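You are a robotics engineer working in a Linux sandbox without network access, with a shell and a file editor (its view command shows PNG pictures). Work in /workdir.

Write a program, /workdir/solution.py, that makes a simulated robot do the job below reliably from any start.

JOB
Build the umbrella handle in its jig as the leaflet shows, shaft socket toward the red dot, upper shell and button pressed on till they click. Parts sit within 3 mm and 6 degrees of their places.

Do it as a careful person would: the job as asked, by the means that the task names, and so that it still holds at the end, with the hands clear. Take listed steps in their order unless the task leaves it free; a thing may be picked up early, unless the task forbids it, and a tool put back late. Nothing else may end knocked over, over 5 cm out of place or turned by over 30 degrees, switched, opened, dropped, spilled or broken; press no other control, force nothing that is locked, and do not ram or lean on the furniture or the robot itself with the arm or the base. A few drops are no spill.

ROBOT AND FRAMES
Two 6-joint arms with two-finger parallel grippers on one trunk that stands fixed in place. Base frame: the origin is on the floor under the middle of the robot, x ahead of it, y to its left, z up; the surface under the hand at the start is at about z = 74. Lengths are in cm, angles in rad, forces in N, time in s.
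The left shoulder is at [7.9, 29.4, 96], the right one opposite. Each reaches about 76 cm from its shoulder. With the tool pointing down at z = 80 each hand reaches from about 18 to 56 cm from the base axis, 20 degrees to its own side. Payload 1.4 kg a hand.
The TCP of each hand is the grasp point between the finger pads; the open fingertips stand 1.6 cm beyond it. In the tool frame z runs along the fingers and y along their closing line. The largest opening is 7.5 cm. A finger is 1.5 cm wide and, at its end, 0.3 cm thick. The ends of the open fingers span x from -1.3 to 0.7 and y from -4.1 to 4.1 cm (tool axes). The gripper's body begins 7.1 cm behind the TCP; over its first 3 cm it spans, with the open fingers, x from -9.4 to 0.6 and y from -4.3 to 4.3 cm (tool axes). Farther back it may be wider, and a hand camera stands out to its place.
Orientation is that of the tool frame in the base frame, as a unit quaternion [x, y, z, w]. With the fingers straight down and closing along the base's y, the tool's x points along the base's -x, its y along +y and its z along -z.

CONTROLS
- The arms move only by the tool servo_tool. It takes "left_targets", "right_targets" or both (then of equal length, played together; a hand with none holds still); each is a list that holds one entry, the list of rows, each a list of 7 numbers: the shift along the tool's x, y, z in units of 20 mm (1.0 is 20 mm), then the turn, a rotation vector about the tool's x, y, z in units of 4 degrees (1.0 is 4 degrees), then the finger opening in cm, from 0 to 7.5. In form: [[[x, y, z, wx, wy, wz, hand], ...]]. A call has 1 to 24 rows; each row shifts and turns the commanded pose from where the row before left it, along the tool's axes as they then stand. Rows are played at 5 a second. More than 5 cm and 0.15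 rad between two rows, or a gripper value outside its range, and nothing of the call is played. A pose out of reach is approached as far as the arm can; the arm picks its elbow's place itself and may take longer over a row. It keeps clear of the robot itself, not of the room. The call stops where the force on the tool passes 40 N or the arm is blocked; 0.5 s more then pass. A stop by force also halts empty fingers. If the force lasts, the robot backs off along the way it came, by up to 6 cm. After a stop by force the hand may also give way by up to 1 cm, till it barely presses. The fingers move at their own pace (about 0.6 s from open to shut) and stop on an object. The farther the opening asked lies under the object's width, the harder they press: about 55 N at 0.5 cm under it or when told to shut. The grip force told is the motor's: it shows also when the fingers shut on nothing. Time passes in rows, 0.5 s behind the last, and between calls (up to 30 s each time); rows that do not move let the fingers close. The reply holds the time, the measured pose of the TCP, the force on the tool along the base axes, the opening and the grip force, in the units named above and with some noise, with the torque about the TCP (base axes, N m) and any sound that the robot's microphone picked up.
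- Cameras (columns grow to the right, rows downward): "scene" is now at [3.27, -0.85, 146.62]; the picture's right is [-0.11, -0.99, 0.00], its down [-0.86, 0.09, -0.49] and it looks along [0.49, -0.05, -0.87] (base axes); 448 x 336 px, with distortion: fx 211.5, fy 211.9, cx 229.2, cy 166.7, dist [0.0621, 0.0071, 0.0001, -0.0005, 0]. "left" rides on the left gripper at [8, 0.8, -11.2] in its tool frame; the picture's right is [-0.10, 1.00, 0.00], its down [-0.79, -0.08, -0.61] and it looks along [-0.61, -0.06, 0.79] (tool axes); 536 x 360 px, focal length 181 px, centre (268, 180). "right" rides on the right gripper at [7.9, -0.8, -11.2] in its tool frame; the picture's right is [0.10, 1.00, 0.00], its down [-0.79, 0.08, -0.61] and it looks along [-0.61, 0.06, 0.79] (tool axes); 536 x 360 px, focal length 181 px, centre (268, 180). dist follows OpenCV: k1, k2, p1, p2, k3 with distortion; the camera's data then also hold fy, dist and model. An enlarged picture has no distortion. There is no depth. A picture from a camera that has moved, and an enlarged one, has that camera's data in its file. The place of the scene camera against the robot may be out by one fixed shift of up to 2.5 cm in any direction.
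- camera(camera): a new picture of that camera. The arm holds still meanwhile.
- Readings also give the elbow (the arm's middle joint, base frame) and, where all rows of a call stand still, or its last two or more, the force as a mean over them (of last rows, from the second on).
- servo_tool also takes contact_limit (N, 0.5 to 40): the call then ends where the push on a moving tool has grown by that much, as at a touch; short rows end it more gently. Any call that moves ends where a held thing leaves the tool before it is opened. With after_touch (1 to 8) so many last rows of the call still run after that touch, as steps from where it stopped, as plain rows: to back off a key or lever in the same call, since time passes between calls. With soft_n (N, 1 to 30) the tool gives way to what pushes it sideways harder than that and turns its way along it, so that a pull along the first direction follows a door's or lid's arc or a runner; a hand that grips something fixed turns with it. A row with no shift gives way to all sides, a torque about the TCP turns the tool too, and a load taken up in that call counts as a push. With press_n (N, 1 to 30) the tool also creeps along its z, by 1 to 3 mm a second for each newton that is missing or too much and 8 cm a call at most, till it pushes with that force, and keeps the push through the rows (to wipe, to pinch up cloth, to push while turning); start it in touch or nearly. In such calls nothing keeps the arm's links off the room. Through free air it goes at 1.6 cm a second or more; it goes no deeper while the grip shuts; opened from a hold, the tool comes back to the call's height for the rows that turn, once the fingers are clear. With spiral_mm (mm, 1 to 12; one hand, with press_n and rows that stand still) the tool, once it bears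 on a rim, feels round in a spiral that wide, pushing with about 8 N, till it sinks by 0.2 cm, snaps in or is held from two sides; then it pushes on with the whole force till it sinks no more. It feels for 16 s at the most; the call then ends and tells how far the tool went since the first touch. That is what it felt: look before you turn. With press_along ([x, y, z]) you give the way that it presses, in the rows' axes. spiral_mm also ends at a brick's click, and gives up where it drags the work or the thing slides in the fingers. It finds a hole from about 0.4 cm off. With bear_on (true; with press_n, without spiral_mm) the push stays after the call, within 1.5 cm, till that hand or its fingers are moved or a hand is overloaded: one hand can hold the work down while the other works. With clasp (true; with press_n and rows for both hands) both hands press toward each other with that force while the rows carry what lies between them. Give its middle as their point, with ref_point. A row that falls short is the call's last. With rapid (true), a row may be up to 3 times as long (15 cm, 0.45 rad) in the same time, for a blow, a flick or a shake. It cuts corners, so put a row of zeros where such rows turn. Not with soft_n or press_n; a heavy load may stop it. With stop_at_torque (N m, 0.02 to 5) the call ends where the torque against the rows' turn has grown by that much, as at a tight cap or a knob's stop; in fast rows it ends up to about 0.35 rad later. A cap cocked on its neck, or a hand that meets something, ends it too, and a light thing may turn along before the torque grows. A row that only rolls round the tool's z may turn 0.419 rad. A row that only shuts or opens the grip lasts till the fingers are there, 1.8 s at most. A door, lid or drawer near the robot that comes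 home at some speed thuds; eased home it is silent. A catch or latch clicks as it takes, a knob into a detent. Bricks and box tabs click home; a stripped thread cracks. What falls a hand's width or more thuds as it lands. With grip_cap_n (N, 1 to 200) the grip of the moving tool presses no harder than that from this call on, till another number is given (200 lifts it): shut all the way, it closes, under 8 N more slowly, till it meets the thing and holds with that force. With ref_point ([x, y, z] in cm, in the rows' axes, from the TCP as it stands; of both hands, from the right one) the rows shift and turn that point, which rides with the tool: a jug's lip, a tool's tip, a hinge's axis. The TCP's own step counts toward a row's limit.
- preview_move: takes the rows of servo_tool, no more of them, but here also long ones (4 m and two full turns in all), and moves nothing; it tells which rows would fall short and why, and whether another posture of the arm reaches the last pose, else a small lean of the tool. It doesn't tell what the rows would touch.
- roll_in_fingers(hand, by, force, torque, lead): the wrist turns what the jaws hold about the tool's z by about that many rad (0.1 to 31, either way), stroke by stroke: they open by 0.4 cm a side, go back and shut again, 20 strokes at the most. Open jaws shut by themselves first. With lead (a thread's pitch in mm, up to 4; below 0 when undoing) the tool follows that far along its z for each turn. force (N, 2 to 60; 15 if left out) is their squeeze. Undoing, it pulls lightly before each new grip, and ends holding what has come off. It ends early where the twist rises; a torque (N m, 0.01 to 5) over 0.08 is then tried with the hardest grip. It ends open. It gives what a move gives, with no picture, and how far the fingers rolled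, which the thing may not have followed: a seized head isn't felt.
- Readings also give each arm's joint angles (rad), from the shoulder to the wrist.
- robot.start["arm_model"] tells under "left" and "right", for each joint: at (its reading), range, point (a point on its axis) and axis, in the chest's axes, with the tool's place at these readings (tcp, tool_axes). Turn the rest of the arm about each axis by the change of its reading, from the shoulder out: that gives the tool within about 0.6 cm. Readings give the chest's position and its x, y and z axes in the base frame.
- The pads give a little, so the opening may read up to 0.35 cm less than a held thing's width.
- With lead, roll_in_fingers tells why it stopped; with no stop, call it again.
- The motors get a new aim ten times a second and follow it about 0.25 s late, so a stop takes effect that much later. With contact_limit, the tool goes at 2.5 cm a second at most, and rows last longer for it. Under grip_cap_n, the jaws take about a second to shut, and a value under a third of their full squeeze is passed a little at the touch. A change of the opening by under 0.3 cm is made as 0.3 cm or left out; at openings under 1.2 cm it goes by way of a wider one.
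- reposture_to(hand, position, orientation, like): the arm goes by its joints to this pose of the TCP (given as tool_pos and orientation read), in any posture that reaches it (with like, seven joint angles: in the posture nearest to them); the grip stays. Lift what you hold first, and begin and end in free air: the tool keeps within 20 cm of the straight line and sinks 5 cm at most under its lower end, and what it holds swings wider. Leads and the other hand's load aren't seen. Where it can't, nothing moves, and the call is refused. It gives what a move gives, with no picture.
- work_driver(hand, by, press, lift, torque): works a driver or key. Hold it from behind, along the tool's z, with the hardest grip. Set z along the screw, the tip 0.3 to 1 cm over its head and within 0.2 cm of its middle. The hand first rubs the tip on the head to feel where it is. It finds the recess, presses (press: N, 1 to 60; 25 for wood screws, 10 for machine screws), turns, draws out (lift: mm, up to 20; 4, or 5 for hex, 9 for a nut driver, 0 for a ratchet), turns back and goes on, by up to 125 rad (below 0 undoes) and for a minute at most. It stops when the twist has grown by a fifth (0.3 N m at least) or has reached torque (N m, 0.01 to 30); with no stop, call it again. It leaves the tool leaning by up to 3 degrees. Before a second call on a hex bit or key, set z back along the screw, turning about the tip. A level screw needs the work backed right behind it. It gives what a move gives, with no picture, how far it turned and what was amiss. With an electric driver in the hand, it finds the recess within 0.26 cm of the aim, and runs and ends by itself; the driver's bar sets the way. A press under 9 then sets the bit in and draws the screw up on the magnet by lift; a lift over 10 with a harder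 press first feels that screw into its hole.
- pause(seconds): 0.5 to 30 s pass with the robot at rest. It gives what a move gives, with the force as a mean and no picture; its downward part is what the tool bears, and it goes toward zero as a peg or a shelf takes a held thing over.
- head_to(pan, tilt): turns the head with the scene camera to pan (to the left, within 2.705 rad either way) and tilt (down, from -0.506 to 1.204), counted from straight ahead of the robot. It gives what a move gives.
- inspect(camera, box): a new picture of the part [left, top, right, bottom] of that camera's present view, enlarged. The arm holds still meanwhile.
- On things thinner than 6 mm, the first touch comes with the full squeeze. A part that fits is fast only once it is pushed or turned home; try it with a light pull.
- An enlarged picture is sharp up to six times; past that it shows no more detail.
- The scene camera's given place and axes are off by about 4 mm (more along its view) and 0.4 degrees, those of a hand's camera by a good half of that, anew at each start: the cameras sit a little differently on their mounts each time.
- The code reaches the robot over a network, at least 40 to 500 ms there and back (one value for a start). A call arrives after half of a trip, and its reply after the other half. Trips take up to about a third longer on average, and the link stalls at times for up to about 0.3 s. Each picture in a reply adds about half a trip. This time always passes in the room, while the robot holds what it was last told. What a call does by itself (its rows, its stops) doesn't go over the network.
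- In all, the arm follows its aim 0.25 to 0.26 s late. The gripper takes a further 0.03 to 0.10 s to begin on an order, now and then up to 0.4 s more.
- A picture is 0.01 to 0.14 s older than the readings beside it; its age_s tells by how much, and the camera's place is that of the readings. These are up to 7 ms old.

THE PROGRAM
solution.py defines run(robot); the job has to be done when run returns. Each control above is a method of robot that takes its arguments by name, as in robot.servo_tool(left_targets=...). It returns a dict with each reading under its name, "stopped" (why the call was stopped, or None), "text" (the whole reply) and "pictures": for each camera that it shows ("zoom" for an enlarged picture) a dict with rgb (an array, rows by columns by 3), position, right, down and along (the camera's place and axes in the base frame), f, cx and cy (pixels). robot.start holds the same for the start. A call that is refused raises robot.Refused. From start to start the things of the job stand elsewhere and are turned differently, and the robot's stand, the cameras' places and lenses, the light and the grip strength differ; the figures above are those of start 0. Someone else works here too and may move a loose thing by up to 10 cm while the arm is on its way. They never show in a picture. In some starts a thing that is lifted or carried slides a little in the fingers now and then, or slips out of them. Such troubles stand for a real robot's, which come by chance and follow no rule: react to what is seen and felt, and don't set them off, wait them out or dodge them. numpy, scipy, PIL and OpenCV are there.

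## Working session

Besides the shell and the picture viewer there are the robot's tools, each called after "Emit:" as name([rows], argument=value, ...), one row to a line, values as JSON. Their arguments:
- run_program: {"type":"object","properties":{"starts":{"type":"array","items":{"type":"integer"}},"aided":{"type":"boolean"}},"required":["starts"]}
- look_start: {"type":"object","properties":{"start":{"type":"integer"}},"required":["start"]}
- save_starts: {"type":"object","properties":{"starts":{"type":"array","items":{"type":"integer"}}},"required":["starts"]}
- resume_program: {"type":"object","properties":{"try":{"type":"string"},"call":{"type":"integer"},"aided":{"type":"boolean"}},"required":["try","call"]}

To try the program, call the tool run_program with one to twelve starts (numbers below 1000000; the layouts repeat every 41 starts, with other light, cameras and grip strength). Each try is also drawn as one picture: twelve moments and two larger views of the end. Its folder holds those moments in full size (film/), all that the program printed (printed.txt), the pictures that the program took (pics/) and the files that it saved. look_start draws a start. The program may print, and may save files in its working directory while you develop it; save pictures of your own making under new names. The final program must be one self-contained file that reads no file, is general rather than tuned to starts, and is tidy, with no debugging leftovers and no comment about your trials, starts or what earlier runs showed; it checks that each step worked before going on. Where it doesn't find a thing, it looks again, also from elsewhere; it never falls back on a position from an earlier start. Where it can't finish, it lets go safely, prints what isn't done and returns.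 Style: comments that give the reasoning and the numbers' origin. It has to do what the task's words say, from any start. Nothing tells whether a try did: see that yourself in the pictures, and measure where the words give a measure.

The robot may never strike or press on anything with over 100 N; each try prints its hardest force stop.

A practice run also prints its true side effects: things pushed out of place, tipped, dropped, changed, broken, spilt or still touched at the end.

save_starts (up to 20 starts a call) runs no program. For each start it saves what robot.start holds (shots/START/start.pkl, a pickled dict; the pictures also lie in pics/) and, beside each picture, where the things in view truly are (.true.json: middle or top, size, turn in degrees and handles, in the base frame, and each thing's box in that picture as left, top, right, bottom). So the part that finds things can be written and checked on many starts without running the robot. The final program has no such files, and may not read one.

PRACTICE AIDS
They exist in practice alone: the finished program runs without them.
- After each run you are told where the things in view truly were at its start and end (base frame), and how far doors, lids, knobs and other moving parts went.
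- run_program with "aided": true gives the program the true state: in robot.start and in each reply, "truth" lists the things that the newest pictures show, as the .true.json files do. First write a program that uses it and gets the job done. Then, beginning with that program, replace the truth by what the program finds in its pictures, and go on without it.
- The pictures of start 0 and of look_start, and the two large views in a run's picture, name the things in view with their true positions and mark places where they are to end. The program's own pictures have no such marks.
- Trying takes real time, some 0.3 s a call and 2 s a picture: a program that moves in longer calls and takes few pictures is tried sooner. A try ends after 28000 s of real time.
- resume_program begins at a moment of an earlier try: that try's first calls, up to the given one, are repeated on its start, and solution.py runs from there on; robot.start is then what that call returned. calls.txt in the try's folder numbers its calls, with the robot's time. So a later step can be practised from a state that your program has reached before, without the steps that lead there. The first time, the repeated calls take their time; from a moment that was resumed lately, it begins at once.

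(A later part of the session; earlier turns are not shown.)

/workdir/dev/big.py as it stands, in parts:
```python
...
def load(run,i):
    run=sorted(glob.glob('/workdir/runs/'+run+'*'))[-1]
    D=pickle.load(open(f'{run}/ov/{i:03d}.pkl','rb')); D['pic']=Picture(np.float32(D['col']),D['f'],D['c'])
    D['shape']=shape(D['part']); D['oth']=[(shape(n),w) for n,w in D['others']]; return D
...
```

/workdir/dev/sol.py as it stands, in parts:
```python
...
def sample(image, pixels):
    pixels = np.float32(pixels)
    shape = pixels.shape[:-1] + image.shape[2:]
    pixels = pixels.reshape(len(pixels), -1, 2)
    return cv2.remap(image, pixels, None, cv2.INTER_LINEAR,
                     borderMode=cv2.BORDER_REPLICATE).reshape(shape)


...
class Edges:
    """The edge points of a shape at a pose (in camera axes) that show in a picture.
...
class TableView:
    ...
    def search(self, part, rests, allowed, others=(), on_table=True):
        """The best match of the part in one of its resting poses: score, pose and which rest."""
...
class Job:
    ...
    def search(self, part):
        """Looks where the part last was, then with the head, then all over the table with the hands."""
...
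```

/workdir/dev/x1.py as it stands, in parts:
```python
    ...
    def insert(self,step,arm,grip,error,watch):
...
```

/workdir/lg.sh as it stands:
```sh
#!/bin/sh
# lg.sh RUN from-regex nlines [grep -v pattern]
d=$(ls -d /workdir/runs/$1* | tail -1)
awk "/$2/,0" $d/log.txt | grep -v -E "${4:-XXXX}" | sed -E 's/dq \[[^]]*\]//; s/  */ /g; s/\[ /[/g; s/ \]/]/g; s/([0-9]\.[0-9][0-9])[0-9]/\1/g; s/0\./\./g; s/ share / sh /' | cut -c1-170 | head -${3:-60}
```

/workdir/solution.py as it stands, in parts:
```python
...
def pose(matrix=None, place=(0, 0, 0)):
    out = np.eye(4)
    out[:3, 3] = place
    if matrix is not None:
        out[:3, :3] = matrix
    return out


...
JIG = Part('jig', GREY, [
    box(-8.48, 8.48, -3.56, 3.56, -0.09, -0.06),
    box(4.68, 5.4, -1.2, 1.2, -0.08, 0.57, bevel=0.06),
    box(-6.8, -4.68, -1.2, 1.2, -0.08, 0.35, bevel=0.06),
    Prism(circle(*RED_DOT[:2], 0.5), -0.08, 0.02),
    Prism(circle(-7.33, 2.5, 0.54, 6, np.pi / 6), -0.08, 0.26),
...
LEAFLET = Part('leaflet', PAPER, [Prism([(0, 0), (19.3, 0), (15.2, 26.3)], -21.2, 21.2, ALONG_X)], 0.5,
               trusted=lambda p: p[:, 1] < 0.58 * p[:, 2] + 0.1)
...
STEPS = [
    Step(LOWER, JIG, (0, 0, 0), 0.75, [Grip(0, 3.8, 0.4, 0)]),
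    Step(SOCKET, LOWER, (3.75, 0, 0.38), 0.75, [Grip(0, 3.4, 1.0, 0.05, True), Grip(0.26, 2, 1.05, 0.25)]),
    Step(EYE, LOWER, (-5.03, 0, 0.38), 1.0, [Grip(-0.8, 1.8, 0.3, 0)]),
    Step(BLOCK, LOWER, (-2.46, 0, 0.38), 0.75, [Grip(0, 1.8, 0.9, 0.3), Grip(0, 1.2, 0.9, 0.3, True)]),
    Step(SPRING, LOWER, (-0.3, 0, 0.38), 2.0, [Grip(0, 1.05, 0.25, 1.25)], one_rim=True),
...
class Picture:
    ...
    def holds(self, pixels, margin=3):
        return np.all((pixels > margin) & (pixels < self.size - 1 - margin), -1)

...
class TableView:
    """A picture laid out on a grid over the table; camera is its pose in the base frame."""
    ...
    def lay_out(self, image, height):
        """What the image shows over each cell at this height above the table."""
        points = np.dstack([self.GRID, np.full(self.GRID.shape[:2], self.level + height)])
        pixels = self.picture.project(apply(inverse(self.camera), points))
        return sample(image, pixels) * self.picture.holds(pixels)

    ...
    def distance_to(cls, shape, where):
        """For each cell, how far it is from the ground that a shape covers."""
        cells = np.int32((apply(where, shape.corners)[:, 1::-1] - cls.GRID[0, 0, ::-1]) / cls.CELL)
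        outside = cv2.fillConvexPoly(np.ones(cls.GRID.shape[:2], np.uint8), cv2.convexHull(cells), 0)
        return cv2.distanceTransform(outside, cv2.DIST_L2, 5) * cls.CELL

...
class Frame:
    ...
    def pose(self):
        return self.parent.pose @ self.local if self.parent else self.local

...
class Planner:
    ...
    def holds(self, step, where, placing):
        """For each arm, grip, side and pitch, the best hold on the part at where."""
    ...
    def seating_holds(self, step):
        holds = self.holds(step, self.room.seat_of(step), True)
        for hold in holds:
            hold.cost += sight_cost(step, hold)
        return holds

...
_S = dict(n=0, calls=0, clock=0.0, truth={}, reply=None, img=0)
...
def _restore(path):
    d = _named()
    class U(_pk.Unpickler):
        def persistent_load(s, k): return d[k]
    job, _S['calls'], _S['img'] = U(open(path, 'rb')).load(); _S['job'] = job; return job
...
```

```bash
cd /workdir; cat src/40_vision.py
```

```text
# ----------------------------------------------------------------------------
# Vision: finds a shape by its edges and colour, and fits its pose to the edges
# ----------------------------------------------------------------------------

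# Brightness and two colour differences; colour counts double, as shadows have none.
CHANNELS = np.float32([[1 / 3, 1 / 3, 1 / 3], [1.41, 0, -1.41], [0.82, -1.63, 0.82]])

# Added to all pixel values, so that the grain in black does not pass for colour.
DARK = 4.0


def sample(image, pixels):
    pixels = np.float32(pixels)
    shape = pixels.shape[:-1] + image.shape[2:]
    pixels = pixels.reshape(len(pixels), -1, 2)
    return cv2.remap(image, pixels, None, cv2.INTER_LINEAR,
                     borderMode=cv2.BORDER_REPLICATE).reshape(shape)


def blur(image, sigma):
    return cv2.GaussianBlur(image, (0, 0), sigma)


class Picture:
    """A picture without distortion, its colours divided by the bare table's."""

    def __init__(self, colours, f, centre):
        self.colours, self.f, self.centre = np.float32(colours), f, np.asarray(centre, float)
        self.size = np.array(colours.shape[1::-1])
        self.smooth = blur(self.colours, 0.7)
        self.tone = self.smooth @ CHANNELS.T
        self.cache = {}

    def project(self, points):
        # centre counts from the picture's corner, pixel numbers from a pixel's middle.
        return self.f * points[..., :2] / np.maximum(points[..., 2:], 0.1) + self.centre - 0.5

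    def rays(self, pixels):
        flat = (np.asarray(pixels) + 0.5 - self.centre) / self.f
        return np.concatenate([flat, np.ones_like(flat[..., :1])], -1)

    def holds(self, pixels, margin=3):
        return np.all((pixels > margin) & (pixels < self.size - 1 - margin), -1)

    def shrunk(self, scale):
        """The picture made smaller by about this factor, in steps of root two."""
        step = int(round(-2 * np.log2(scale)))
        if step <= 0:
            return self
        if step not in self.cache:
            scale = 2 ** (-step / 2)
            small = cv2.resize(self.colours, None, fx=scale, fy=scale, interpolation=cv2.INTER_AREA)
            self.cache[step] = Picture(small, self.f * scale, self.centre * scale)
        return self.cache[step]

    def likeness(self, colour):
        """For each pixel, from 0 to 1, how well it has this colour."""
        if colour not in self.cache:
            red, green, blue = np.moveaxis(np.log(self.smooth), 2, 0)
            found = np.dstack([red - green, blue - green, np.log(self.tone[..., 0])])
            off = np.sum(((found - np.float32(colour[0])) / np.float32(colour[1])) ** 2, 2)
            self.cache[colour] = 1 / (1 + (off / 4) ** 2)
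        return self.cache[colour]

    def colourful(self):
        """1 where the colour is much stronger than any on the table, floor or paper."""
        return np.float32(np.linalg.norm(self.tone[..., 1:], axis=2) > 0.5 * self.tone[..., 0])

    def grain(self):
        """Edges as vectors at twice their normal's angle, of length 1 where they are plain."""
        if 'grain' not in self.cache:
            dx, dy = (cv2.Sobel(self.tone, -1, *order) / 8 for order in ((1, 0), (0, 1)))
            xx, xy, yy = (np.sum(a * b, 2) for a, b in ((dx, dx), (dx, dy), (dy, dy)))
            # A step of 2.5 % of the table's brightness a pixel counts half, less in the dark.
            full = xx + yy + 0.025 ** 2 * self.tone[..., 0]
            self.cache['grain'] = blur(np.dstack([(xx - yy) / full, 2 * xy / full]), 0.7)
        return self.cache['grain']


class Edges:
    """The edge points of a shape at a pose (in camera axes) that show in a picture.

    others lists (shape, pose) of what may stand in front of it.
    """

    def __init__(self, picture, shape, where, others=()):
        points, tangents, outward, kinds = shape.edges_from(inverse(where)[:3, 3])
        pixels = picture.project(apply(where, points))
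        along = unit(picture.project(apply(where, points + 0.01 * tangents)) - pixels)
        normals = along[:, ::-1] * (1, -1)
        out = picture.project(apply(where, points + 0.01 * outward)) - pixels
        normals *= np.where(np.sum(normals * out, 1) < 0, -1, 1)[:, None]
        depth = apply(where, points)[:, 2]
        keep = picture.holds(pixels) & (depth > 1)
        # Edges that something in front covers or nearly touches would mislead.
        for other, other_where in others:
            back = inverse(other_where)
            for aside in (-2.5, 2.5):
                rays = picture.rays(pixels + aside * normals) * depth[:, None]
                keep &= other.first_hit(back[:3, 3], rays @ back[:3, :3].T) > 0.998
        self.points, self.pixels, self.normals = points[keep], pixels[keep], normals[keep]
        self.outline = kinds[keep] == OUTLINE
        # Creases show only by shading, so they count less.
        self.weights = np.where(kinds[keep] == CREASE, 0.4, 1.0)
        self.count, self.share = len(self.points), np.mean(keep) if len(keep) else 0.0


def image_motion(picture, where, points):
    """How each point's pixel moves with a small motion of the shape: n x 2 x 6."""
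    seen = apply(where, points)
    by_shift = np.zeros((len(points), 2, 3))
    by_shift[:, 0, 0] = by_shift[:, 1, 1] = 1
    by_shift[:, :, 2] = -seen[:, :2] / seen[:, 2:]
    by_shift = picture.f / seen[:, 2, None, None] * by_shift @ where[:3, :3]
    return np.concatenate([by_shift, np.cross(points[:, None], by_shift)], 2)


def coarse_view(picture, shape, where):
    """The picture at a size where the shape is 20 to 60 pixels in radius, by its own size."""
    return picture.shrunk(20 * shape.radius ** 0.5 * where[2, 3] / (picture.f * shape.radius))


def slide(picture, part, where, reach, others=(), on_table=False):
    """Slides the part's edges over the picture by up to reach cm: the best score and pose.

    The score adds how well edges run along the part's and how the colour
    changes across its outline, each from 0 to 1.
    """
    edges = Edges(picture, part, where, others)
    if edges.count < 15 or not edges.outline.any():
        return -1.0, where
    low = np.floor(edges.pixels.min(0)).astype(int) - 3
    high = np.ceil(edges.pixels.max(0)).astype(int) + 4
    kernel = np.zeros((*(high - low)[::-1], 4), np.float32)

    def mark(pixels, channel, values):
        np.add.at(kernel[..., channel], tuple((np.round(pixels).astype(int) - low).T[::-1]), values)

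    nx, ny = edges.normals.T
    weights = edges.weights / edges.weights.sum()
    mark(edges.pixels, 0, weights * (nx * nx - ny * ny))
    mark(edges.pixels, 1, weights * 2 * nx * ny)
    rim, out = edges.pixels[edges.outline], edges.normals[edges.outline]
    mark(rim - 1.5 * out, 2, 0.6 / len(rim))
    mark(rim + 2.0 * out, 2, -0.3 / len(rim))
    mark(rim + 3.0 * out, 3, 0.4 * on_table / len(rim))
    layers = [*np.moveaxis(picture.grain(), 2, 0), picture.likeness(part.colour), picture.likeness(BARE)]
    room = int(np.ceil(reach * picture.f / where[2, 3]))
    start, end = np.maximum(low - room, 0), np.minimum(high + room, picture.size)
    area = np.dstack([layer[start[1]:end[1], start[0]:end[0]] for layer in layers])
    area = np.pad(area, [*zip((start - low + room)[::-1], (high + room - end)[::-1]), (0, 0)])
    scores = cv2.matchTemplate(area, kernel, cv2.TM_CCORR)
    # A slight pull toward the expected place settles ties.
    steps = np.arange(-room, room + 1)
    scores -= 0.05 * (steps[:, None] ** 2 + steps ** 2) / room ** 2
    row, column = np.unravel_index(scores.argmax(), scores.shape)
    middle = apply(where, part.middle)
    moved = picture.rays(picture.project(middle) + (steps[column], steps[row]))
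    return scores[row, column], pose(rot(np.cross(unit(middle), unit(moved)))) @ where


def find_edges(picture, edges, reach, colour=None):
    """Looks across each edge point for the likeliest edge: its offset in pixels and strength."""
    steps = np.arange(-reach - 2, reach + 2.01, 0.5)
    lines = edges.pixels[:, None] + steps[:, None] * edges.normals[:, None]
    along = edges.normals[:, None, ::-1] * (1.5, -1.5)
    tone = sum(sample(picture.tone, lines + side * along) for side in (-1, 0, 1)) / 3
    slope = np.linalg.norm(tone[:, 3:] - tone[:, :-3], axis=2) / 1.5
    strength = (slope / np.sqrt(tone[:, 3:, 0] + tone[:, :-3, 0]) * 1.4)[:, 1:-1]
    places = (steps[3:] + steps[:-3])[1:-1] / 2
    peaks = (slope[:, 1:-1] >= slope[:, :-2]) & (slope[:, 1:-1] > slope[:, 2:])
    merit = peaks * np.sqrt(strength) * np.exp(-0.5 * (places / (0.7 * reach)) ** 2)
    if colour:
        like = sample(picture.likeness(colour), lines)
        merit *= 0.4 + edges.outline[:, None] * np.maximum(like[:, :-5] - like[:, 5:], 0)
    each, best = np.arange(len(merit)), merit.argmax(1)
    before, at, after = (slope[each, best + i] for i in range(3))
    offset = places[best] + 0.25 * (before - after) / np.minimum(before - 2 * at + after, -1e-9)
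    return np.clip(offset, -reach - 1, reach + 1), strength[each, best] * peaks[each, best]


class Fit:
    """The pose that best agrees with the edges in some pictures and with what was expected.

    views lists (picture, shape, its pose in the fitted frame, others in front).
    pose and covariance are the result; support is the share of the edges that
    were found where they should be, and colour how much of the rim has the part's.
    """

    def __init__(self, views, start, expected, covariance, reaches):
        self.pose, self.covariance = start, covariance
        self.support = self.colour = self.share = 0.0
        belief = np.linalg.inv(covariance)
        for reach in reaches:
            found = [self.measure(*view, reach) for view in views]
            if min(edges.count for edges, _, _ in found) < 15:
                self.support = 0.0
                return
            for width in np.maximum(0.7 * reach * 0.7 ** np.arange(4), 0.8):
                rows = [self.compare(view[0], view[2], *more) for view, more in zip(views, found)]
                motion, miss, weights, clear = (np.concatenate(column) for column in zip(*rows))
                # Neighbouring edge points share their errors: a view counts as
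                # about 15 separate points, each good to half a pixel at best.
                trust = weights * clear / (1 + (miss / width) ** 2) ** 2
                trust *= 15 * len(views) / weights.sum() / (0.6 * width) ** 2
                normal = motion.T @ (motion * trust[:, None]) + belief
                pull = motion.T @ (trust * miss) + belief @ between(self.pose, expected)
                self.pose = self.pose @ nudge(np.linalg.solve(normal, pull))
        self.covariance = np.linalg.inv(normal)
        self.support = np.average(clear * (np.abs(miss) < 1.3), weights=weights)
        picture, shape, edges = *views[0][:2], found[0][0]
        self.share = edges.share
        if isinstance(shape, Part) and edges.outline.any():
            inside = (edges.pixels - 2 * edges.normals)[edges.outline]
            self.colour = sample(picture.likeness(shape.colour), inside).mean()

    def measure(self, picture, shape, offset, others, reach):
        edges = Edges(picture, shape, self.pose @ offset, others)
        if edges.count == 0:
            return edges, None, None
        shifts, strength = find_edges(picture, edges, reach, getattr(shape, 'colour', None))
        # Grain makes slopes of up to about 0.8 % of the table's brightness a pixel.
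        clear = np.clip((strength - 0.008) / 0.012, 0, 1)
        return edges, edges.pixels + shifts[:, None] * edges.normals, clear

    def compare(self, picture, offset, edges, targets, clear):
        points = apply(offset, edges.points)
        motion = np.einsum('ni,nij->nj', edges.normals, image_motion(picture, self.pose, points))
        miss = np.sum((targets - picture.project(apply(self.pose, points))) * edges.normals, 1)
        return motion, miss, edges.weights, clear


def fit_part(picture, part, start, expected, covariance, others=()):
    """Fits from a start that slide gave, whose pixels may be larger than the picture's."""
    coarse = picture.f / coarse_view(picture, part, start).f
    reaches = [r for r in (12, 8, 5) if r < 3.5 * coarse] + [3, 2, 2]
    return Fit([(picture, part, np.eye(4), others)], start, expected, covariance, reaches)


def search_near(picture, part, expected, covariance, others=()):
    """Searches what the covariance allows, up to three standard deviations, and fits."""
    small = coarse_view(picture, part, expected)
    root = np.linalg.cholesky(covariance)
    motion = image_motion(small, expected, part.corners) @ root
    drift = motion.mean(0)
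    # The two ways in which the outline may change most, other than by sliding.
    _, sizes, ways = np.linalg.svd((motion - drift).reshape(-1, 6) / len(motion) ** 0.5, False)
    counts = np.minimum(4, (2.5 * sizes[:2] / 1.5).astype(int))
    grids = [np.arange(-count, count + 1) * 2.5 / (count + 0.5) for count in counts]
    reach = (3 * np.linalg.norm(drift, 2) + 2) * expected[2, 3] / small.f
    tries = []
    for steps in itertools.product(*grids):
        score, where = slide(small, part, expected @ nudge(root @ (steps @ ways[:2])), reach, others)
        tries.append((score - 0.01 * np.dot(steps, steps), where))
    tries.sort(key=lambda entry: -entry[0])
    fits = [fit_part(picture, part, where, expected, covariance, others) for _, where in tries[:2]]
    return max(fits, key=lambda fit: fit.support)


def commonest_colour(rgb):
    """The colour round which most of these pixels cluster."""
    logs = np.log(np.reshape(rgb, (-1, 3)) + DARK)
    logs = np.c_[logs[:, 0] - logs[:, 1], logs[:, 2] - logs[:, 1], logs[:, 1]]
    middle = np.median(logs, 0)
    for width in np.repeat([0.08, 0.04, 0.025], 4):
        weights = np.exp(-0.5 * np.sum(((logs - middle) / (width, width, 0.25)) ** 2, 1))
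        middle = np.average(logs, 0, weights + 1e-12)
    return np.exp(middle[2] + np.array([middle[0], 0, middle[1]]))


def stitch(tiles):
    """Joins enlargements from one camera place into one picture: rgb, f and centre."""
    f = max(tile['f'] for tile in tiles)
    corners = [f * (np.array(corner) - (tile['cx'], tile['cy'])) / tile['f']
               for tile in tiles for corner in ((0, 0), tile['rgb'].shape[1::-1])]
    centre, size = -np.min(corners, 0), np.ptp(corners, axis=0).astype(int)
    total = np.full((*size[::-1], 4), 1e-6, np.float32)
    for tile in tiles:
        # Exposure differs from tile to tile, so they fade into each other.
        weight = np.outer(*(np.bartlett(n + 2)[1:-1] for n in tile['rgb'].shape[:2]))[..., None]
        scale = f / tile['f']
        offset = centre - 0.5 + scale * (0.5 - np.array([tile['cx'], tile['cy']]))
        total += cv2.warpAffine(np.float32(np.dstack([tile['rgb'] * weight, weight])),
                                np.c_[scale * np.eye(2), offset], tuple(size))
    return total[..., :3] / total[..., 3:], f, centre


class TableView:
    """A picture laid out on a grid over the table; camera is its pose in the base frame."""

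    CELL = 0.2
    GRID = np.dstack(np.meshgrid(np.arange(10, 90, CELL), np.arange(-80, 80, CELL), indexing='ij'))

    def __init__(self, picture, camera, level):
        self.picture, self.camera, self.level = picture, camera, level
        self.bare = self.lay_out(picture.likeness(BARE), 0)

    @classmethod
    def lookup(cls, chart, points):
        cells = np.round((points[:, :2] - cls.GRID[0, 0]) / cls.CELL).astype(int)
        return chart[tuple(np.clip(cells, 0, np.array(chart.shape) - 1).T)]

    def lay_out(self, image, height):
        """What the image shows over each cell at this height above the table."""
        points = np.dstack([self.GRID, np.full(self.GRID.shape[:2], self.level + height)])
        pixels = self.picture.project(apply(inverse(self.camera), points))
        return sample(image, pixels) * self.picture.holds(pixels)

    @classmethod
    def distance_to(cls, shape, where):
        """For each cell, how far it is from the ground that a shape covers."""
        cells = np.int32((apply(where, shape.corners)[:, 1::-1] - cls.GRID[0, 0, ::-1]) / cls.CELL)
        outside = cv2.fillConvexPoly(np.ones(cls.GRID.shape[:2], np.uint8), cv2.convexHull(cells), 0)
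        return cv2.distanceTransform(outside, cv2.DIST_L2, 5) * cls.CELL

    def blobs(self, part, allowed, on_table, count=5):
        """Places where a patch has the part's colour and size, and on the table has bare top round it."""
        like = self.lay_out(self.picture.likeness(part.colour), part.high[2] * 0.6)
        size = part.radius / self.CELL
        merit = (blur(like, 0.4 * size) - blur(like, size)) * allowed
        if on_table:
            merit *= blur(self.bare, size + 4)
        places = []
        while len(places) < count and merit.max() > 0.005:
            places.append(self.GRID[np.unravel_index(merit.argmax(), merit.shape)])
            merit[np.linalg.norm(self.GRID - places[-1], axis=2) < 0.7 * part.radius + 0.5] = 0
        return places

    def search(self, part, rests, allowed, others=(), on_table=True):
        """The best match of the part in one of its resting poses: score, pose and which rest."""
        back = inverse(self.camera)
        places, best = self.blobs(part, allowed, on_table), (0.0, None, None)
        for rest in rests:
            tries = []
            turns = part.turns if rest[2, 2] > 0.9 else 1
            # Turned in steps that move the rim by about 4 pixels of the coarse view.
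            count = int(28 * part.radius ** 0.5 / turns) if turns else 1
            for place, yaw in itertools.product(places, np.arange(count) * 2 * np.pi / count / max(turns, 1)):
                guess = back @ shift(*place, self.level) @ turn(z=yaw) @ rest
                small = coarse_view(self.picture, part, guess)
                tries.append(slide(small, part, guess, 0.4 + 0.3 * part.radius, others, on_table))
            for _, where in sorted(tries, key=lambda entry: -entry[0])[:4]:
                # The camera's distance from it may be out by 3 %; on the table it lies flat.
                sight = np.r_[unit(inverse(where)[:3, 3]), 0, 0, 0] * 0.03 * where[2, 3]
                upright = np.r_[0, 0, 0, (self.camera @ where)[2, :3]] * 0.2
                covariance = (np.diag(np.repeat([0.3, 0.02 if on_table else 0.25], 3)) ** 2
                              + np.outer(sight, sight) + np.outer(upright, upright))
                fit = fit_part(self.picture, part, where, where, covariance, others)
                small = coarse_view(self.picture, part, where)
                score = slide(small, part, fit.pose, 0.05, others, on_table)[0] * fit.support
                if score > best[0]:
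                    best = score, self.camera @ fit.pose, rest
        return best
```

```bash
cd /workdir; cat > dev/c1.py <<'P'
from big import *
import re, collections
data=collections.defaultdict(list)
for run in sorted(glob.glob('/workdir/runs/02[67]_*')):
    L=[l for l in open(run+'/log.txt') if re.search(r'\] #\d+',l)]
    for l in L[::3]:
        m=re.search(r'#(\d+) (\w+) +(.+?) +(ok|BAD) +sup ([\d.]+) col ([\d.]+)',l)
        if float(m[5])<0.85 or m[2]=='scene': continue
        D=load(os.path.basename(run),int(m[1])); e=Edges(D['pic'],D['shape'],D['fit'],D['oth'])
        px=(e.pixels-2*e.normals)[e.outline]; c=sample(D['pic'].smooth,px); lg=np.log(c)
        f=np.c_[lg[:,0]-lg[:,1],lg[:,2]-lg[:,1],np.log(c.mean(1))]
        data[m[3]].append((*np.median(f,0),float(m[6]),int(run.split('start')[1])))
for k,v in data.items():
    v=np.array(v); print(k,len(v)); 
    for q in (2,25,50,75,98): print('   ',q,np.percentile(v[:,:4],q,axis=0).round(2))
P
cd dev; python c1.py
```

```text
jig 105
    2 [-0.06  0.1  -0.46  0.57]
    25 [-0.05  0.11 -0.35  0.67]
    50 [-0.05  0.12 -0.27  0.75]
    75 [-0.05  0.13 -0.18  0.8 ]
    98 [-0.03  0.15  0.07  0.92]
lower shell 157
    2 [-0.46  0.27 -0.97  0.39]
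    25 [-0.42  0.54 -0.68  0.7 ]
    50 [-0.37  0.6  -0.6   0.76]
    75 [-0.3   0.64 -0.54  0.86]
    98 [-0.1   0.66 -0.41  0.98]
shaft socket 48
    2 [ 0.01 -0.14 -0.85  0.36]
    25 [ 0.01 -0.13 -0.65  0.53]
    50 [ 0.02 -0.09 -0.28  0.66]
    75 [ 0.03 -0.06 -0.2   0.87]
    98 [ 0.04 -0.03  0.14  0.97]
strap eye 47
    2 [-0.08 -0.01 -1.87  0.36]
    25 [-0.06  0.05 -1.64  0.63]
    50 [-0.04  0.15 -1.42  0.8 ]
    75 [-0.01  0.17 -1.19  0.88]
    98 [ 0.01  0.23 -1.05  0.92]
lock block 68
    2 [ 0.14 -1.04 -1.33  0.18]
    25 [ 0.17 -0.89 -0.83  0.49]
    50 [ 0.18 -0.76 -0.5   0.81]
    75 [ 0.18 -0.6  -0.34  0.88]
    98 [ 0.2  -0.29 -0.11  0.97]
spring 27
    2 [-0.05  0.05 -0.96  0.43]
    25 [-0.04  0.11 -0.34  0.63]
    50 [-0.04  0.13 -0.26  0.75]
    75 [-0.03  0.14 -0.2   0.8 ]
    98 [-0.02  0.17  0.03  0.89]
catch 165
    2 [-0.03  0.01 -0.66  0.15]
    25 [-0.02  0.04 -0.48  0.21]
    50 [-0.01  0.06 -0.36  0.48]
    75 [-0.    0.09 -0.09  0.78]
    98 [0.01 0.11 0.17 0.91]
upper shell 18
    2 [-0.38  0.44 -0.81  0.52]
    25 [-0.28  0.51 -0.57  0.58]
    50 [-0.26  0.52 -0.55  0.59]
    75 [-0.26  0.53 -0.5   0.62]
    98 [-0.2   0.62 -0.4   0.8 ]
button 15
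    2 [ 0.33 -0.04 -1.01  0.48]
    25 [ 0.51  0.04 -0.85  0.65]
    50 [ 0.66  0.1  -0.78  0.77]
    75 [ 0.79  0.17 -0.71  0.82]
    98 [ 0.87  0.26 -0.44  0.86]
```

```bash
cd /workdir; for s in 1 7 3; do ./lg.sh 027_start$s '.' 34 ' gl |travel|watch|park' | cut -c1-150 | grep -v 'find scene'; done
```

```text
[0 .0] >> build 
[0 .0] >> survey 
[0 .0] >> calibrate left
[6 6.9] >> calibrate right
[17 36.8] >> take_overview 
[29 36.8] << find True
[29 36.8] #001 scene leaflet ok sup 1.00 col 1.00 sh .72 chi 1.4 d 90 off [1.33 -2.55 -.05] [.1 -.1 1.8] 
[29 36.8] << find True
[29 36.8] << find True
[29 36.8] << find True
[29 36.8] << find True
[29 36.8] << find True
[29 36.8] << find True
[29 36.8] << find True
[29 36.8] << find True
[33 71.0] #002 left jig ok sup .98 col .92 sh 1.00 chi 2.4 d 27 off [.38 .14 .21] [1.5 .9 -1.5] 
[36 79.1] #003 left jig ok sup .90 col .68 sh 1.00 chi 6.4 d 21 off [-.27 1.09 -.17] [-.3 .1 .] 
[39 89.2] #004 left jig ok sup .93 col .92 sh 1.00 chi 2.6 d 20 off [.28 -.24 .26] [-.2 .2 -.3] 
[39 89.2] CHECKPOINT 0 39
[39 89.2] >> install lower shell
[39 89.2] >> plan lower shell
[39 89.2] >> recover lower shell
[39 89.2] >> plan lower shell
[39 89.2] >> recover lower shell
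[39 89.2] >> plan lower shell
[0 .0] >> build 
[0 .0] >> survey 
[0 .0] >> calibrate left
[6 8.0] >> calibrate right
[17 36.8] >> take_overview 
[29 36.8] << find True
[29 36.8] #001 scene leaflet ok sup 1.00 col 1.00 sh .76 chi 2.0 d 88 off [-4.22 1.15 -.12] [-.3 -.2 -1.9] 
[29 36.8] << find True
[29 36.8] << find True
[29 36.8] << find True
[29 36.8] << find True
[29 36.8] << find True
[29 36.8] << find True
[29 36.8] << find True
[29 36.8] << find True
[32 65.8] #002 left jig ok sup .97 col .89 sh .97 chi .6 d 26 off [-.84 -.09 -.34] [.1 1.5 .2] 
[35 74.3] #003 left jig ok sup .96 col .81 sh .94 chi 1.5 d 22 off [-.24 .04 -.02] [.4 .2 .1] 
[38 82.5] #004 left jig ok sup .86 col .55 sh 1.00 chi 2.9 d 20 off [-.03 .04 .00] [-.6 -.1 -.] 
[44 105.4] #005 right jig ok sup .94 col .84 sh .93 chi 1.4 d 26 off [-.79 -1.15 -.18] [-1.4 2. .1] 
[47 116.2] #006 right jig ok sup .93 col .89 sh .87 chi 1.4 d 22 off [.17 .01 -.02] [-.2 .2 .3] 
[50 127.2] #007 right jig ok sup .93 col .83 sh .87 chi 1.3 d 20 off [.23 .22 .21] [.1 -. -.2] 
[50 127.2] CHECKPOINT 0 50
[50 127.2] >> install lower shell
[50 127.2] >> plan lower shell
[50 127.2] >> recover lower shell
[0 .0] >> build 
[0 .0] >> survey 
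[0 .0] >> calibrate left
[6 7.7] >> calibrate right
[15 29.7] >> take_overview 
[27 29.7] << find True
[27 29.7] #001 scene leaflet ok sup 1.00 col .97 sh .54 chi 1.5 d 92 off [-2.45 -.93 -.19] [-.5 -. -2.2] 
[27 29.7] << find True
[27 29.7] << find True
[27 29.7] << find True
[27 29.7] << find True
[27 29.7] << find True
[27 29.7] << find True
[27 29.7] << find True
[27 29.7] << find True
[30 58.1] #002 left jig ok sup .99 col .89 sh .91 chi .8 d 26 off [-.47 -.95 -.44] [.2 1.4 -1.4] 
[32 64.0] #003 left jig ok sup .94 col .92 sh 1.00 chi 2.0 d 22 off [-.24 .19 .06] [-.9 .5 .2] 
[35 72.8] #004 left jig ok sup .90 col .64 sh .97 chi .9 d 20 off [.04 -.07 -.17] [-. . -.1] 
[41 96.9] #005 right jig ok sup .97 col .86 sh .91 chi 1.1 d 26 off [-.82 -.96 -.20] [-.5 .9 .6] 
[44 107.3] #006 right jig ok sup .95 col .89 sh .90 chi 1.1 d 22 off [-.28 .04 .19] [.1 -.1 .4] 
[47 118.3] #007 right jig ok sup .96 col .87 sh .84 chi 1.1 d 21 off [.17 .01 .23] [.1 -.2 -.3] 
[47 118.3] CHECKPOINT 0 47
[47 118.3] >> install lower shell
[47 118.3] >> plan lower shell
[47 118.3] >> pick lower shell left w3.8 grip pitch 15 cost .0
```

```bash
cd /workdir; cat > dev/ck.py <<'P'
import sys, os, glob, importlib.util
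os.chdir('/workdir/tmp'); sys.path.insert(0,'/workdir')
import solution as S
from solution import *
import numpy as np, cv2
class Dummy:
    class Refused(Exception): pass
S._S['proxy']=Dummy()
def ck(run,tag):
    d=sorted(glob.glob('/workdir/runs/'+run))[-1]
    f=sorted(glob.glob(f'{d}/ck_{tag}_*.pkl'),key=lambda f:int(f.split('_')[-1][:-4]))[0]
    return S._restore(f)
def chart(job,path='/workdir/tmp/a.png',marks=()):
    room=job.room; view=TableView(room.overview,room.scene.pose,room.level)
    im=np.dstack([view.lay_out(room.overview.colours[...,i],0) for i in (2,1,0)]); im=np.uint8(np.clip(im*np.array([.82,1,1.05])*170,0,255))
    def outline(m,c):
        cs,_=cv2.findContours(np.uint8(m),cv2.RETR_LIST,cv2.CHAIN_APPROX_NONE); cv2.drawContours(im,cs,-1,c,1)
    outline(room.free>0,(0,255,0)); outline(room.clutter<=0,(0,0,255)); outline(room.inland>0,(255,255,0))
    for t in room.things.values():
        if t.seen: outline(TableView.distance_to(t.part,t.pose)<=0,(255,0,255))
    im=im[::-1,::-1][:,120:680]
    return np.ascontiguousarray(im)
P
cat > dev/q1.py <<'P'
from ck import *
ims=[]
for run,tag in (('027_start1',0),('027_start7',0),('027_start3',0),('027_start0',6)):
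    job=ck(run,tag); step=STEPS[tag]; pl=job.planner; th=job.things[step.part]
    picks=pl.holds(step,th.pose,False); places=pl.seating_holds(step)
    print(run,'pick',min(h.cost for h in picks),'place',min(h.cost for h in places),'leaflet',job.things[LEAFLET].pose[:3,3],'level',job.room.level,'jig',job.things[JIG].pose[:3,3], 'part',th.pose[:3,3])
    ims.append(chart(job))
cv2.imwrite('/workdir/tmp/a.png',np.vstack([np.hstack(ims[:2]),np.hstack(ims[2:])]))
P
rm -f tmp/a.png; cd dev; python q1.py
```

```text
027_start1 pick 6.475592903455436e-06 place 3.7832525674362465 leaflet [60.726  5.359 74.071] level 74.04865585132315 jig [51.711  3.869 75.069] part [39.469 -4.708 74.049]
027_start7 pick 0.13520000000000001 place 2.2316444184272823 leaflet [52.559 26.059 74.019] level 74.02283521850089 jig [44.872 18.039 75.047] part [25.977 19.543 74.023]
027_start3 pick 6.475592903455436e-06 place 3.2378708086880734 leaflet [59.529 16.239 73.995] level 74.01268140996962 jig [52.185 10.934 75.047] part [34.029  6.172 74.013]
027_start0 pick 6.475592903455436e-06 place 2.997312373795088 leaflet [61.061  6.054 73.972] level 73.98094571673758 jig [53.385  6.525 74.956] part [ 37.497 -15.78   73.981]
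```

View /workdir/tmp/a.png

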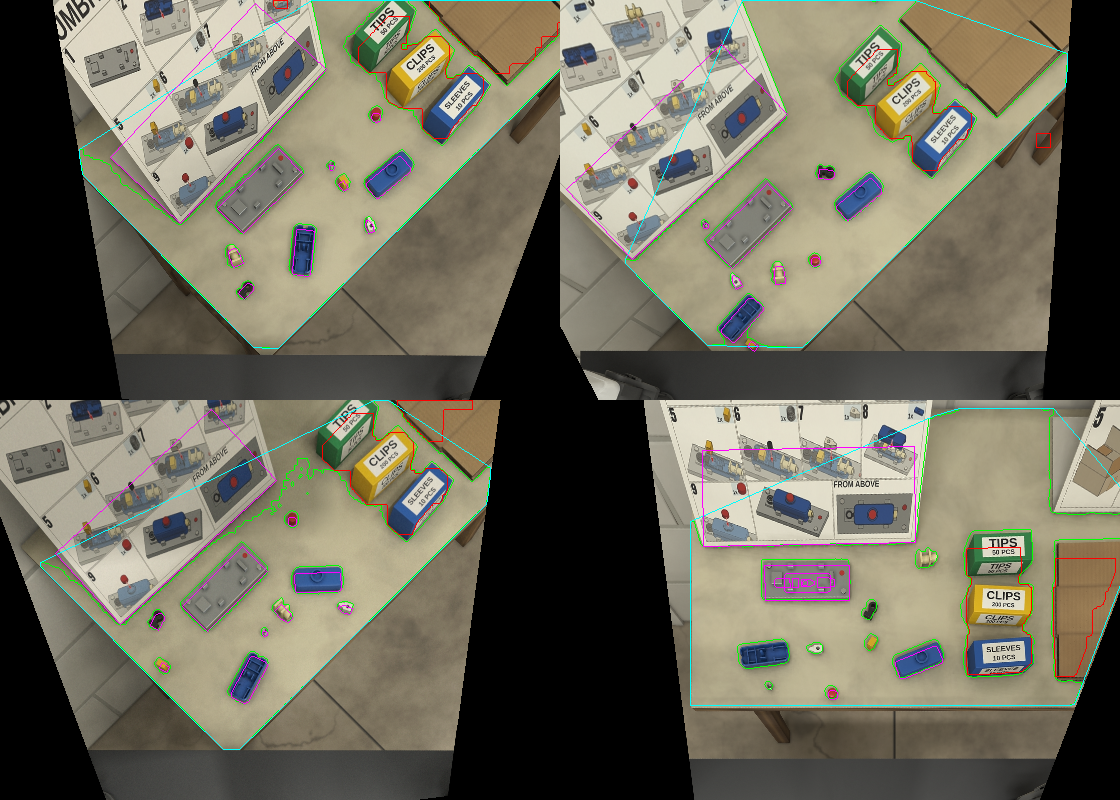

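```bash
cd /workdir; cat > sm.sh <<'P'
#!/bin/sh
# sm.sh RUN : one line per notable event
for d in /workdir/runs/$1*; do echo "== $(basename $d)"; grep -E 'TROUBLE in (pick|place|set_down|check_seat|search|push_home|draw_near|review|survey|travel)|>> (set_down|draw_near|push_home|search)|<< lower [^0]|<< lower 0\.[1-9]|sweep|check_seat False|STOP|thud|CHECKPOINT|snap' $d/log.txt | sed -E 's/^\[ *([0-9]+) +([0-9]+)\.[0-9]\] */\1 /; s/CHECKPOINT ([0-9]+) .*/|\1|/; s/<< |>> |TROUBLE in //g; s/servo_tool (l|r)[a-z]* \{\} +\[.heard: ([a-z]+).*F \[[^,]*,[^,]*, ([-0-9]+).*/\2@\3N/' | cut -c1-110 | tr '\n' ';' | sed -E 's/;([0-9]+) \|/\n\1 |/g'; echo; done
P
chmod +x sm.sh; ./sm.sh 027_start[045]; ./sm.sh 027_start[28] | cut -c1-400
```

```text
== 027_start0
36 |0|
87 |1|
133 |2|
186 |3|;227 place the lock block does not show in the fingers;229 set_down lock block left;244 lower 0.5;292 lower 0.35;293 sweep True -0.61
326 |4|
376 |5|
442 |6|;
== 027_start4
51 |0|;71 set_down lower shell left;86 lower 0.5
142 |1|;158 set_down shaft socket right
216 |2|
265 |3|
310 |4|;310 draw_near spring right [ 74.1 -16.8  76. ];345 lower 0.78;351 search spring;355 draw_near spring right [ 73.9 -16.8  76. ];359 draw_near the spring is not where it was;361 search spring;364 draw_near spring right [ 75.1 -22.2  76. ];396 lower 0.92;402 search spring;406 draw_near spring right [ 73.8 -20.5  76. ];433 lower 0.86;439 search spring;463 set_down spring right;476 lower 0.46;525 lower 0.9
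557 |5|;570 set_down catch right
650 |6|;696 snap@10N
702 |7|;761 push_home button;784 lower 1.03;788 snap@10N;
== 027_start5
48 |0|
98 |1|
140 |2|;174 place the lower shell does not show in its place;176 set_down strap eye left
241 |3|;245 pick the lock block is not where it was;247 search lock block
297 |4|
344 |5|;366 pick the catch does not show in the fingers;369 set_down catch left;409 place the catch does not show in the fingers;411 set_down catch left;459 place the catch does not show in the fingers;461 set_down catch left;513 place the catch does not show in the fingers;515 set_down catch left;566 place the catch does not show in the fingers;568 set_down catch left;617 place the catch does not show in the fingers;619 set_down catch left;664 place the catch does not show in the fingers;666 set_down catch left;677 lower 0.89;709 place the catch does not show in the fingers;711 set_down catch left;759 place the catch does not show in the fingers;761 set_down catch left;809 place the catch does not show in the fingers;811 set_down catch left;
== 027_start2
49 |0|
96 |1|
150 |2|;164 set_down strap eye left
231 |3|
277 |4|
335 |5|;366 place the catch does not show in the fingers;368 set_down catch left;417 place the catch does not show in the fingers;419 set_down catch left;468 place the catch does not show in the fingers;470 set_down catch left;523 place the catch does not show in the fingers;525 set_down catch left;583 place the catch does not show in the fingers;585 set_down catch left;632 place the catch does no
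== 027_start8
48 |0|;97 lower 0.51;99 sweep True -0.4
107 |1|;124 set_down shaft socket right;136 lower 0.47
185 |2|
226 |3|
275 |4|;328 lower 0.86;355 lower 0.85
388 |5|;406 pick the catch does not show in the fingers;408 set_down catch left;420 lower 0.27;455 place the catch does not show in the fingers;457 set_down catch left;510 place the catch does not show in the fingers;512 set_down catch left;567 place the catch does not show in the fingers;569 set_down catch left;618 place the catch does not show in the fingers;620 set_down catch left;665 place the
```

```bash
cd /workdir; ./lg.sh 027_start4 'CHECKPOINT 4' 200 ' gl |watch|travel|find|scan' | awk '/set_down/{exit} {print}' | cut -c1-140 | awk '!/#.* ok /||c++%4==0'; awk '/^\[ 17[0-4]/' runs/027_start5/log.txt | grep -E '#|TROUB' | cut -c1-150
```

```text
[310 529.4] CHECKPOINT 4 310
[310 529.4] >> install spring
[310 529.4] >> plan spring
[310 529.4] >> draw_near spring right [74.1 -16.8 76.]
[314 543.1] #141 right spring ok sup .80 col .79 sh 1.00 chi 1.0 d 17 off [-.02 -.36 -.03] [-.1 . -.2] 
[315 545.7] servo_tool right {'grip_cap_n': 40} [] pos [73.89, -15.54, 79.23] F [-1.02, -.09, .29] gap .0 35.0
[323 552.2] #145 right spring ok sup .77 col .78 sh 1.00 chi .8 d 15 off [-.01 .08 .01] [. . .3] 
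[331 557.9] #149 right spring ok sup .78 col .66 sh 1.00 chi .2 d 15 off [-.00 -.00 .01] [-. . -.1] 
[339 563.5] #153 right spring ok sup .72 col .54 sh .79 chi .0 d 15 off [-.00 .00 -.01] [-. -. .1] 
[345 567.7] << lower .78
[351 58.0] #157 right spring BAD sup .00 col .00 sh .00 chi 249.2 d 16 off [-1.76 -1.80 -.10] [-2.3 3.5 9.] 
[351 58.0] >> search spring
[355 591.3] misfit spring 105.62 [25.12 8.13 -1.31] [.2 -.2 45.7]
[355 591.3] >> plan spring
[355 591.3] >> draw_near spring right [73.9 -16.8 76.]
[359 604.9] #158 right spring BAD sup .52 col .20 sh .34 chi 22.1 d 17 off [.50 -1.45 1.24] [.2 -1.3 -3.5] 
[359 604.9] << TROUBLE in draw_near the spring is not where it was
[359 604.9] >> recover spring
[361 608.1] >> search spring
[364 614.4] misfit spring 121.33 [29.90 5.07 -1.31] [.2 -.2 51.2]
[364 614.4] >> plan spring
[364 614.4] >> draw_near spring right [75.1 -22.2 76.]
[367 623.4] #159 right spring ok sup .77 col .63 sh 1.00 chi .5 d 16 off [.19 -.04 -.19] [-.1 .2 1.] 
[368 625.9] servo_tool right {'grip_cap_n': 40} [] pos [75.04, -21.3, 79.22] F [-.21, -.1, .29] gap .0 31.8
[376 632.4] #163 right spring ok sup .75 col .51 sh 1.00 chi .2 d 15 off [.00 -.03 -.02] [-.1 . -.4] 
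[384 638.1] #167 right spring ok sup .70 col .56 sh 1.00 chi .0 d 15 off [.00 -.01 -.00] [. . -.3] 
[392 643.8] #171 right spring ok sup .69 col .48 sh .91 chi .1 d 15 off [-.00 -.02 -.01] [. -. .] 
[396 646.6] << lower .92
[402 658.7] #174 right spring BAD sup .00 col .00 sh .00 chi 204.9 d 16 off [-2.13 -1.99 .28] [-3.3 2.1 -9.9] 
[402 658.7] >> search spring
[406 67.0] misfit spring 113.12 [27.75 5.43 -1.32] [.2 -.2 43.]
[406 67.0] >> plan spring
[406 67.0] >> draw_near spring right [73.8 -2.5 76.]
[411 687.2] servo_tool right {'grip_cap_n': 40} [] pos [73.82, -19.73, 79.29] F [.18, .0, .42] gap .0 3.9
[413 689.4] #176 right spring ok sup .77 col .79 sh 1.00 chi .2 d 16 off [.03 .01 .06] [.1 -. -.2] 
[421 695.1] #180 right spring ok sup .74 col .64 sh 1.00 chi .6 d 15 off [-.02 .05 -.04] [-.1 . -.] 
[429 70.8] #184 right spring ok sup .62 col .62 sh .82 chi .1 d 15 off [-.01 .01 -.01] [. . .1] 
[433 703.7] << lower .86
[439 715.9] #187 right spring BAD sup .00 col .00 sh .00 chi 382.3 d 16 off [-1.91 -2.04 .08] [-3.4 3.7 8.4] 
[439 715.9] >> search spring
[443 726.9] misfit spring 11.26 [27.37 4.95 -.81] [88.9 -18.4 -18.3]
[443 726.9] >> plan spring
[443 726.9] >> pick spring right w1.05 LOOSE pitch -41 cost 1.9
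[448 739.0] #189 right spring ok sup .76 col .63 sh 1.00 chi .2 d 17 off [.07 -.02 .01] [-. -. .] 
[456 746.2] #193 right spring ok sup .89 col .59 sh 1.00 chi .2 d 15 off [-.02 .02 -.02] [-. -. .] 
[460 751.5] servo_tool right {'grip_cap_n': 40} [] pos [72.53, -19.57, 75.81] F [.98, -.19, .04] gap .97 34.2
[ 173   296.4] #084 left  lower shell  BAD sup 0.57 col 0.11 share 0.33 chi   3.1 d 19 off [-0.017 -0.222 -0.053] [-0.1  0.1 -0.3] 
[ 174   296.4] #085 left  lower shell  BAD sup 0.88 col 0.09 share 0.28 chi   0.2 d 19 off [-0.061 -0.019 -0.007] [-0.   0.1 -0.3] 
[ 174   296.4] << TROUBLE in place the lower shell does not show in its place
```

```bash
cd /workdir; awk '/^\[ 33[89]/,/^\[ 351/' runs/027_start4/log.txt | grep -E ' gl ' | sed -E 's/dq \[[^]]*\]//; s/  */ /g'| cut -c1-150; awk '/^\[ 39[2-9]/,/^\[ 402/' runs/027_start4/log.txt | grep -E ' gl ' | sed -E 's/dq \[[^]]*\]//; s/  */ /g'| cut -c1-150; rm -f tmp/a.png; python dev/big.py 027_start4 156,173,186,187 2 0.9
```

```text
[ 338 563.5] gl r [ 74.04 -16.8 75.89] r-a [ 0.19 -0.22 0.47] F [-4.33, -0.79, 1.89] gap 0.0 
[ 340 564.9] gl r [ 74.07 -16.8 75.89] r-a [ 0.25 -0.21 0.68] F [-1.67, -0.37, 1.37] gap 0.0 
[ 342 566.3] gl r [ 74.14 -16.74 75.87] r-a [ 0.37 -0.16 0.89] F [-1.8, -0.07, 1.95] gap 0.0 
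[ 344 567.7] gl r [ 74.25 -16.75 75.85] r-a [ 0.57 -0.13 1.09] F [-3.01, -0.83, 2.17] gap 0.0 
[ 347 574.5] gl r [ 67.39 -17.95 75.01] r-a [ 0.55 -0.11 0.54] F [1.74, 0.08, -0.4] gap 0.0 
[ 349 577.7] gl r [ 67.21 -17.92 77.3 ] r-a [ 0.17 -0.14 -0.17] F [1.28, 0.59, -1.38] gap 0.0 
[ 393 645.2] gl r [ 75.43 -22.08 76.05] r-a [ 0.43 -0.07 0.79] F [-0.78, -0.19, 1.07] gap 0.0 
[ 395 646.6] gl r [ 75.44 -22.04 76.04] r-a [ 0.5 -0.01 0.99] F [-3.1, -0.3, 2.04] gap 0.0 
[ 398 653.4] gl r [ 68.53 -22.9 75.15] r-a [ 0.5 -0.07 0.48] F [1.98, 0.24, -0.66] gap 0.0 
[ 400 656.4] gl r [ 68.22 -22.95 77.34] r-a [ 0. -0.14 -0.32] F [1.82, -0.23, -1.54] gap 0.0 
```

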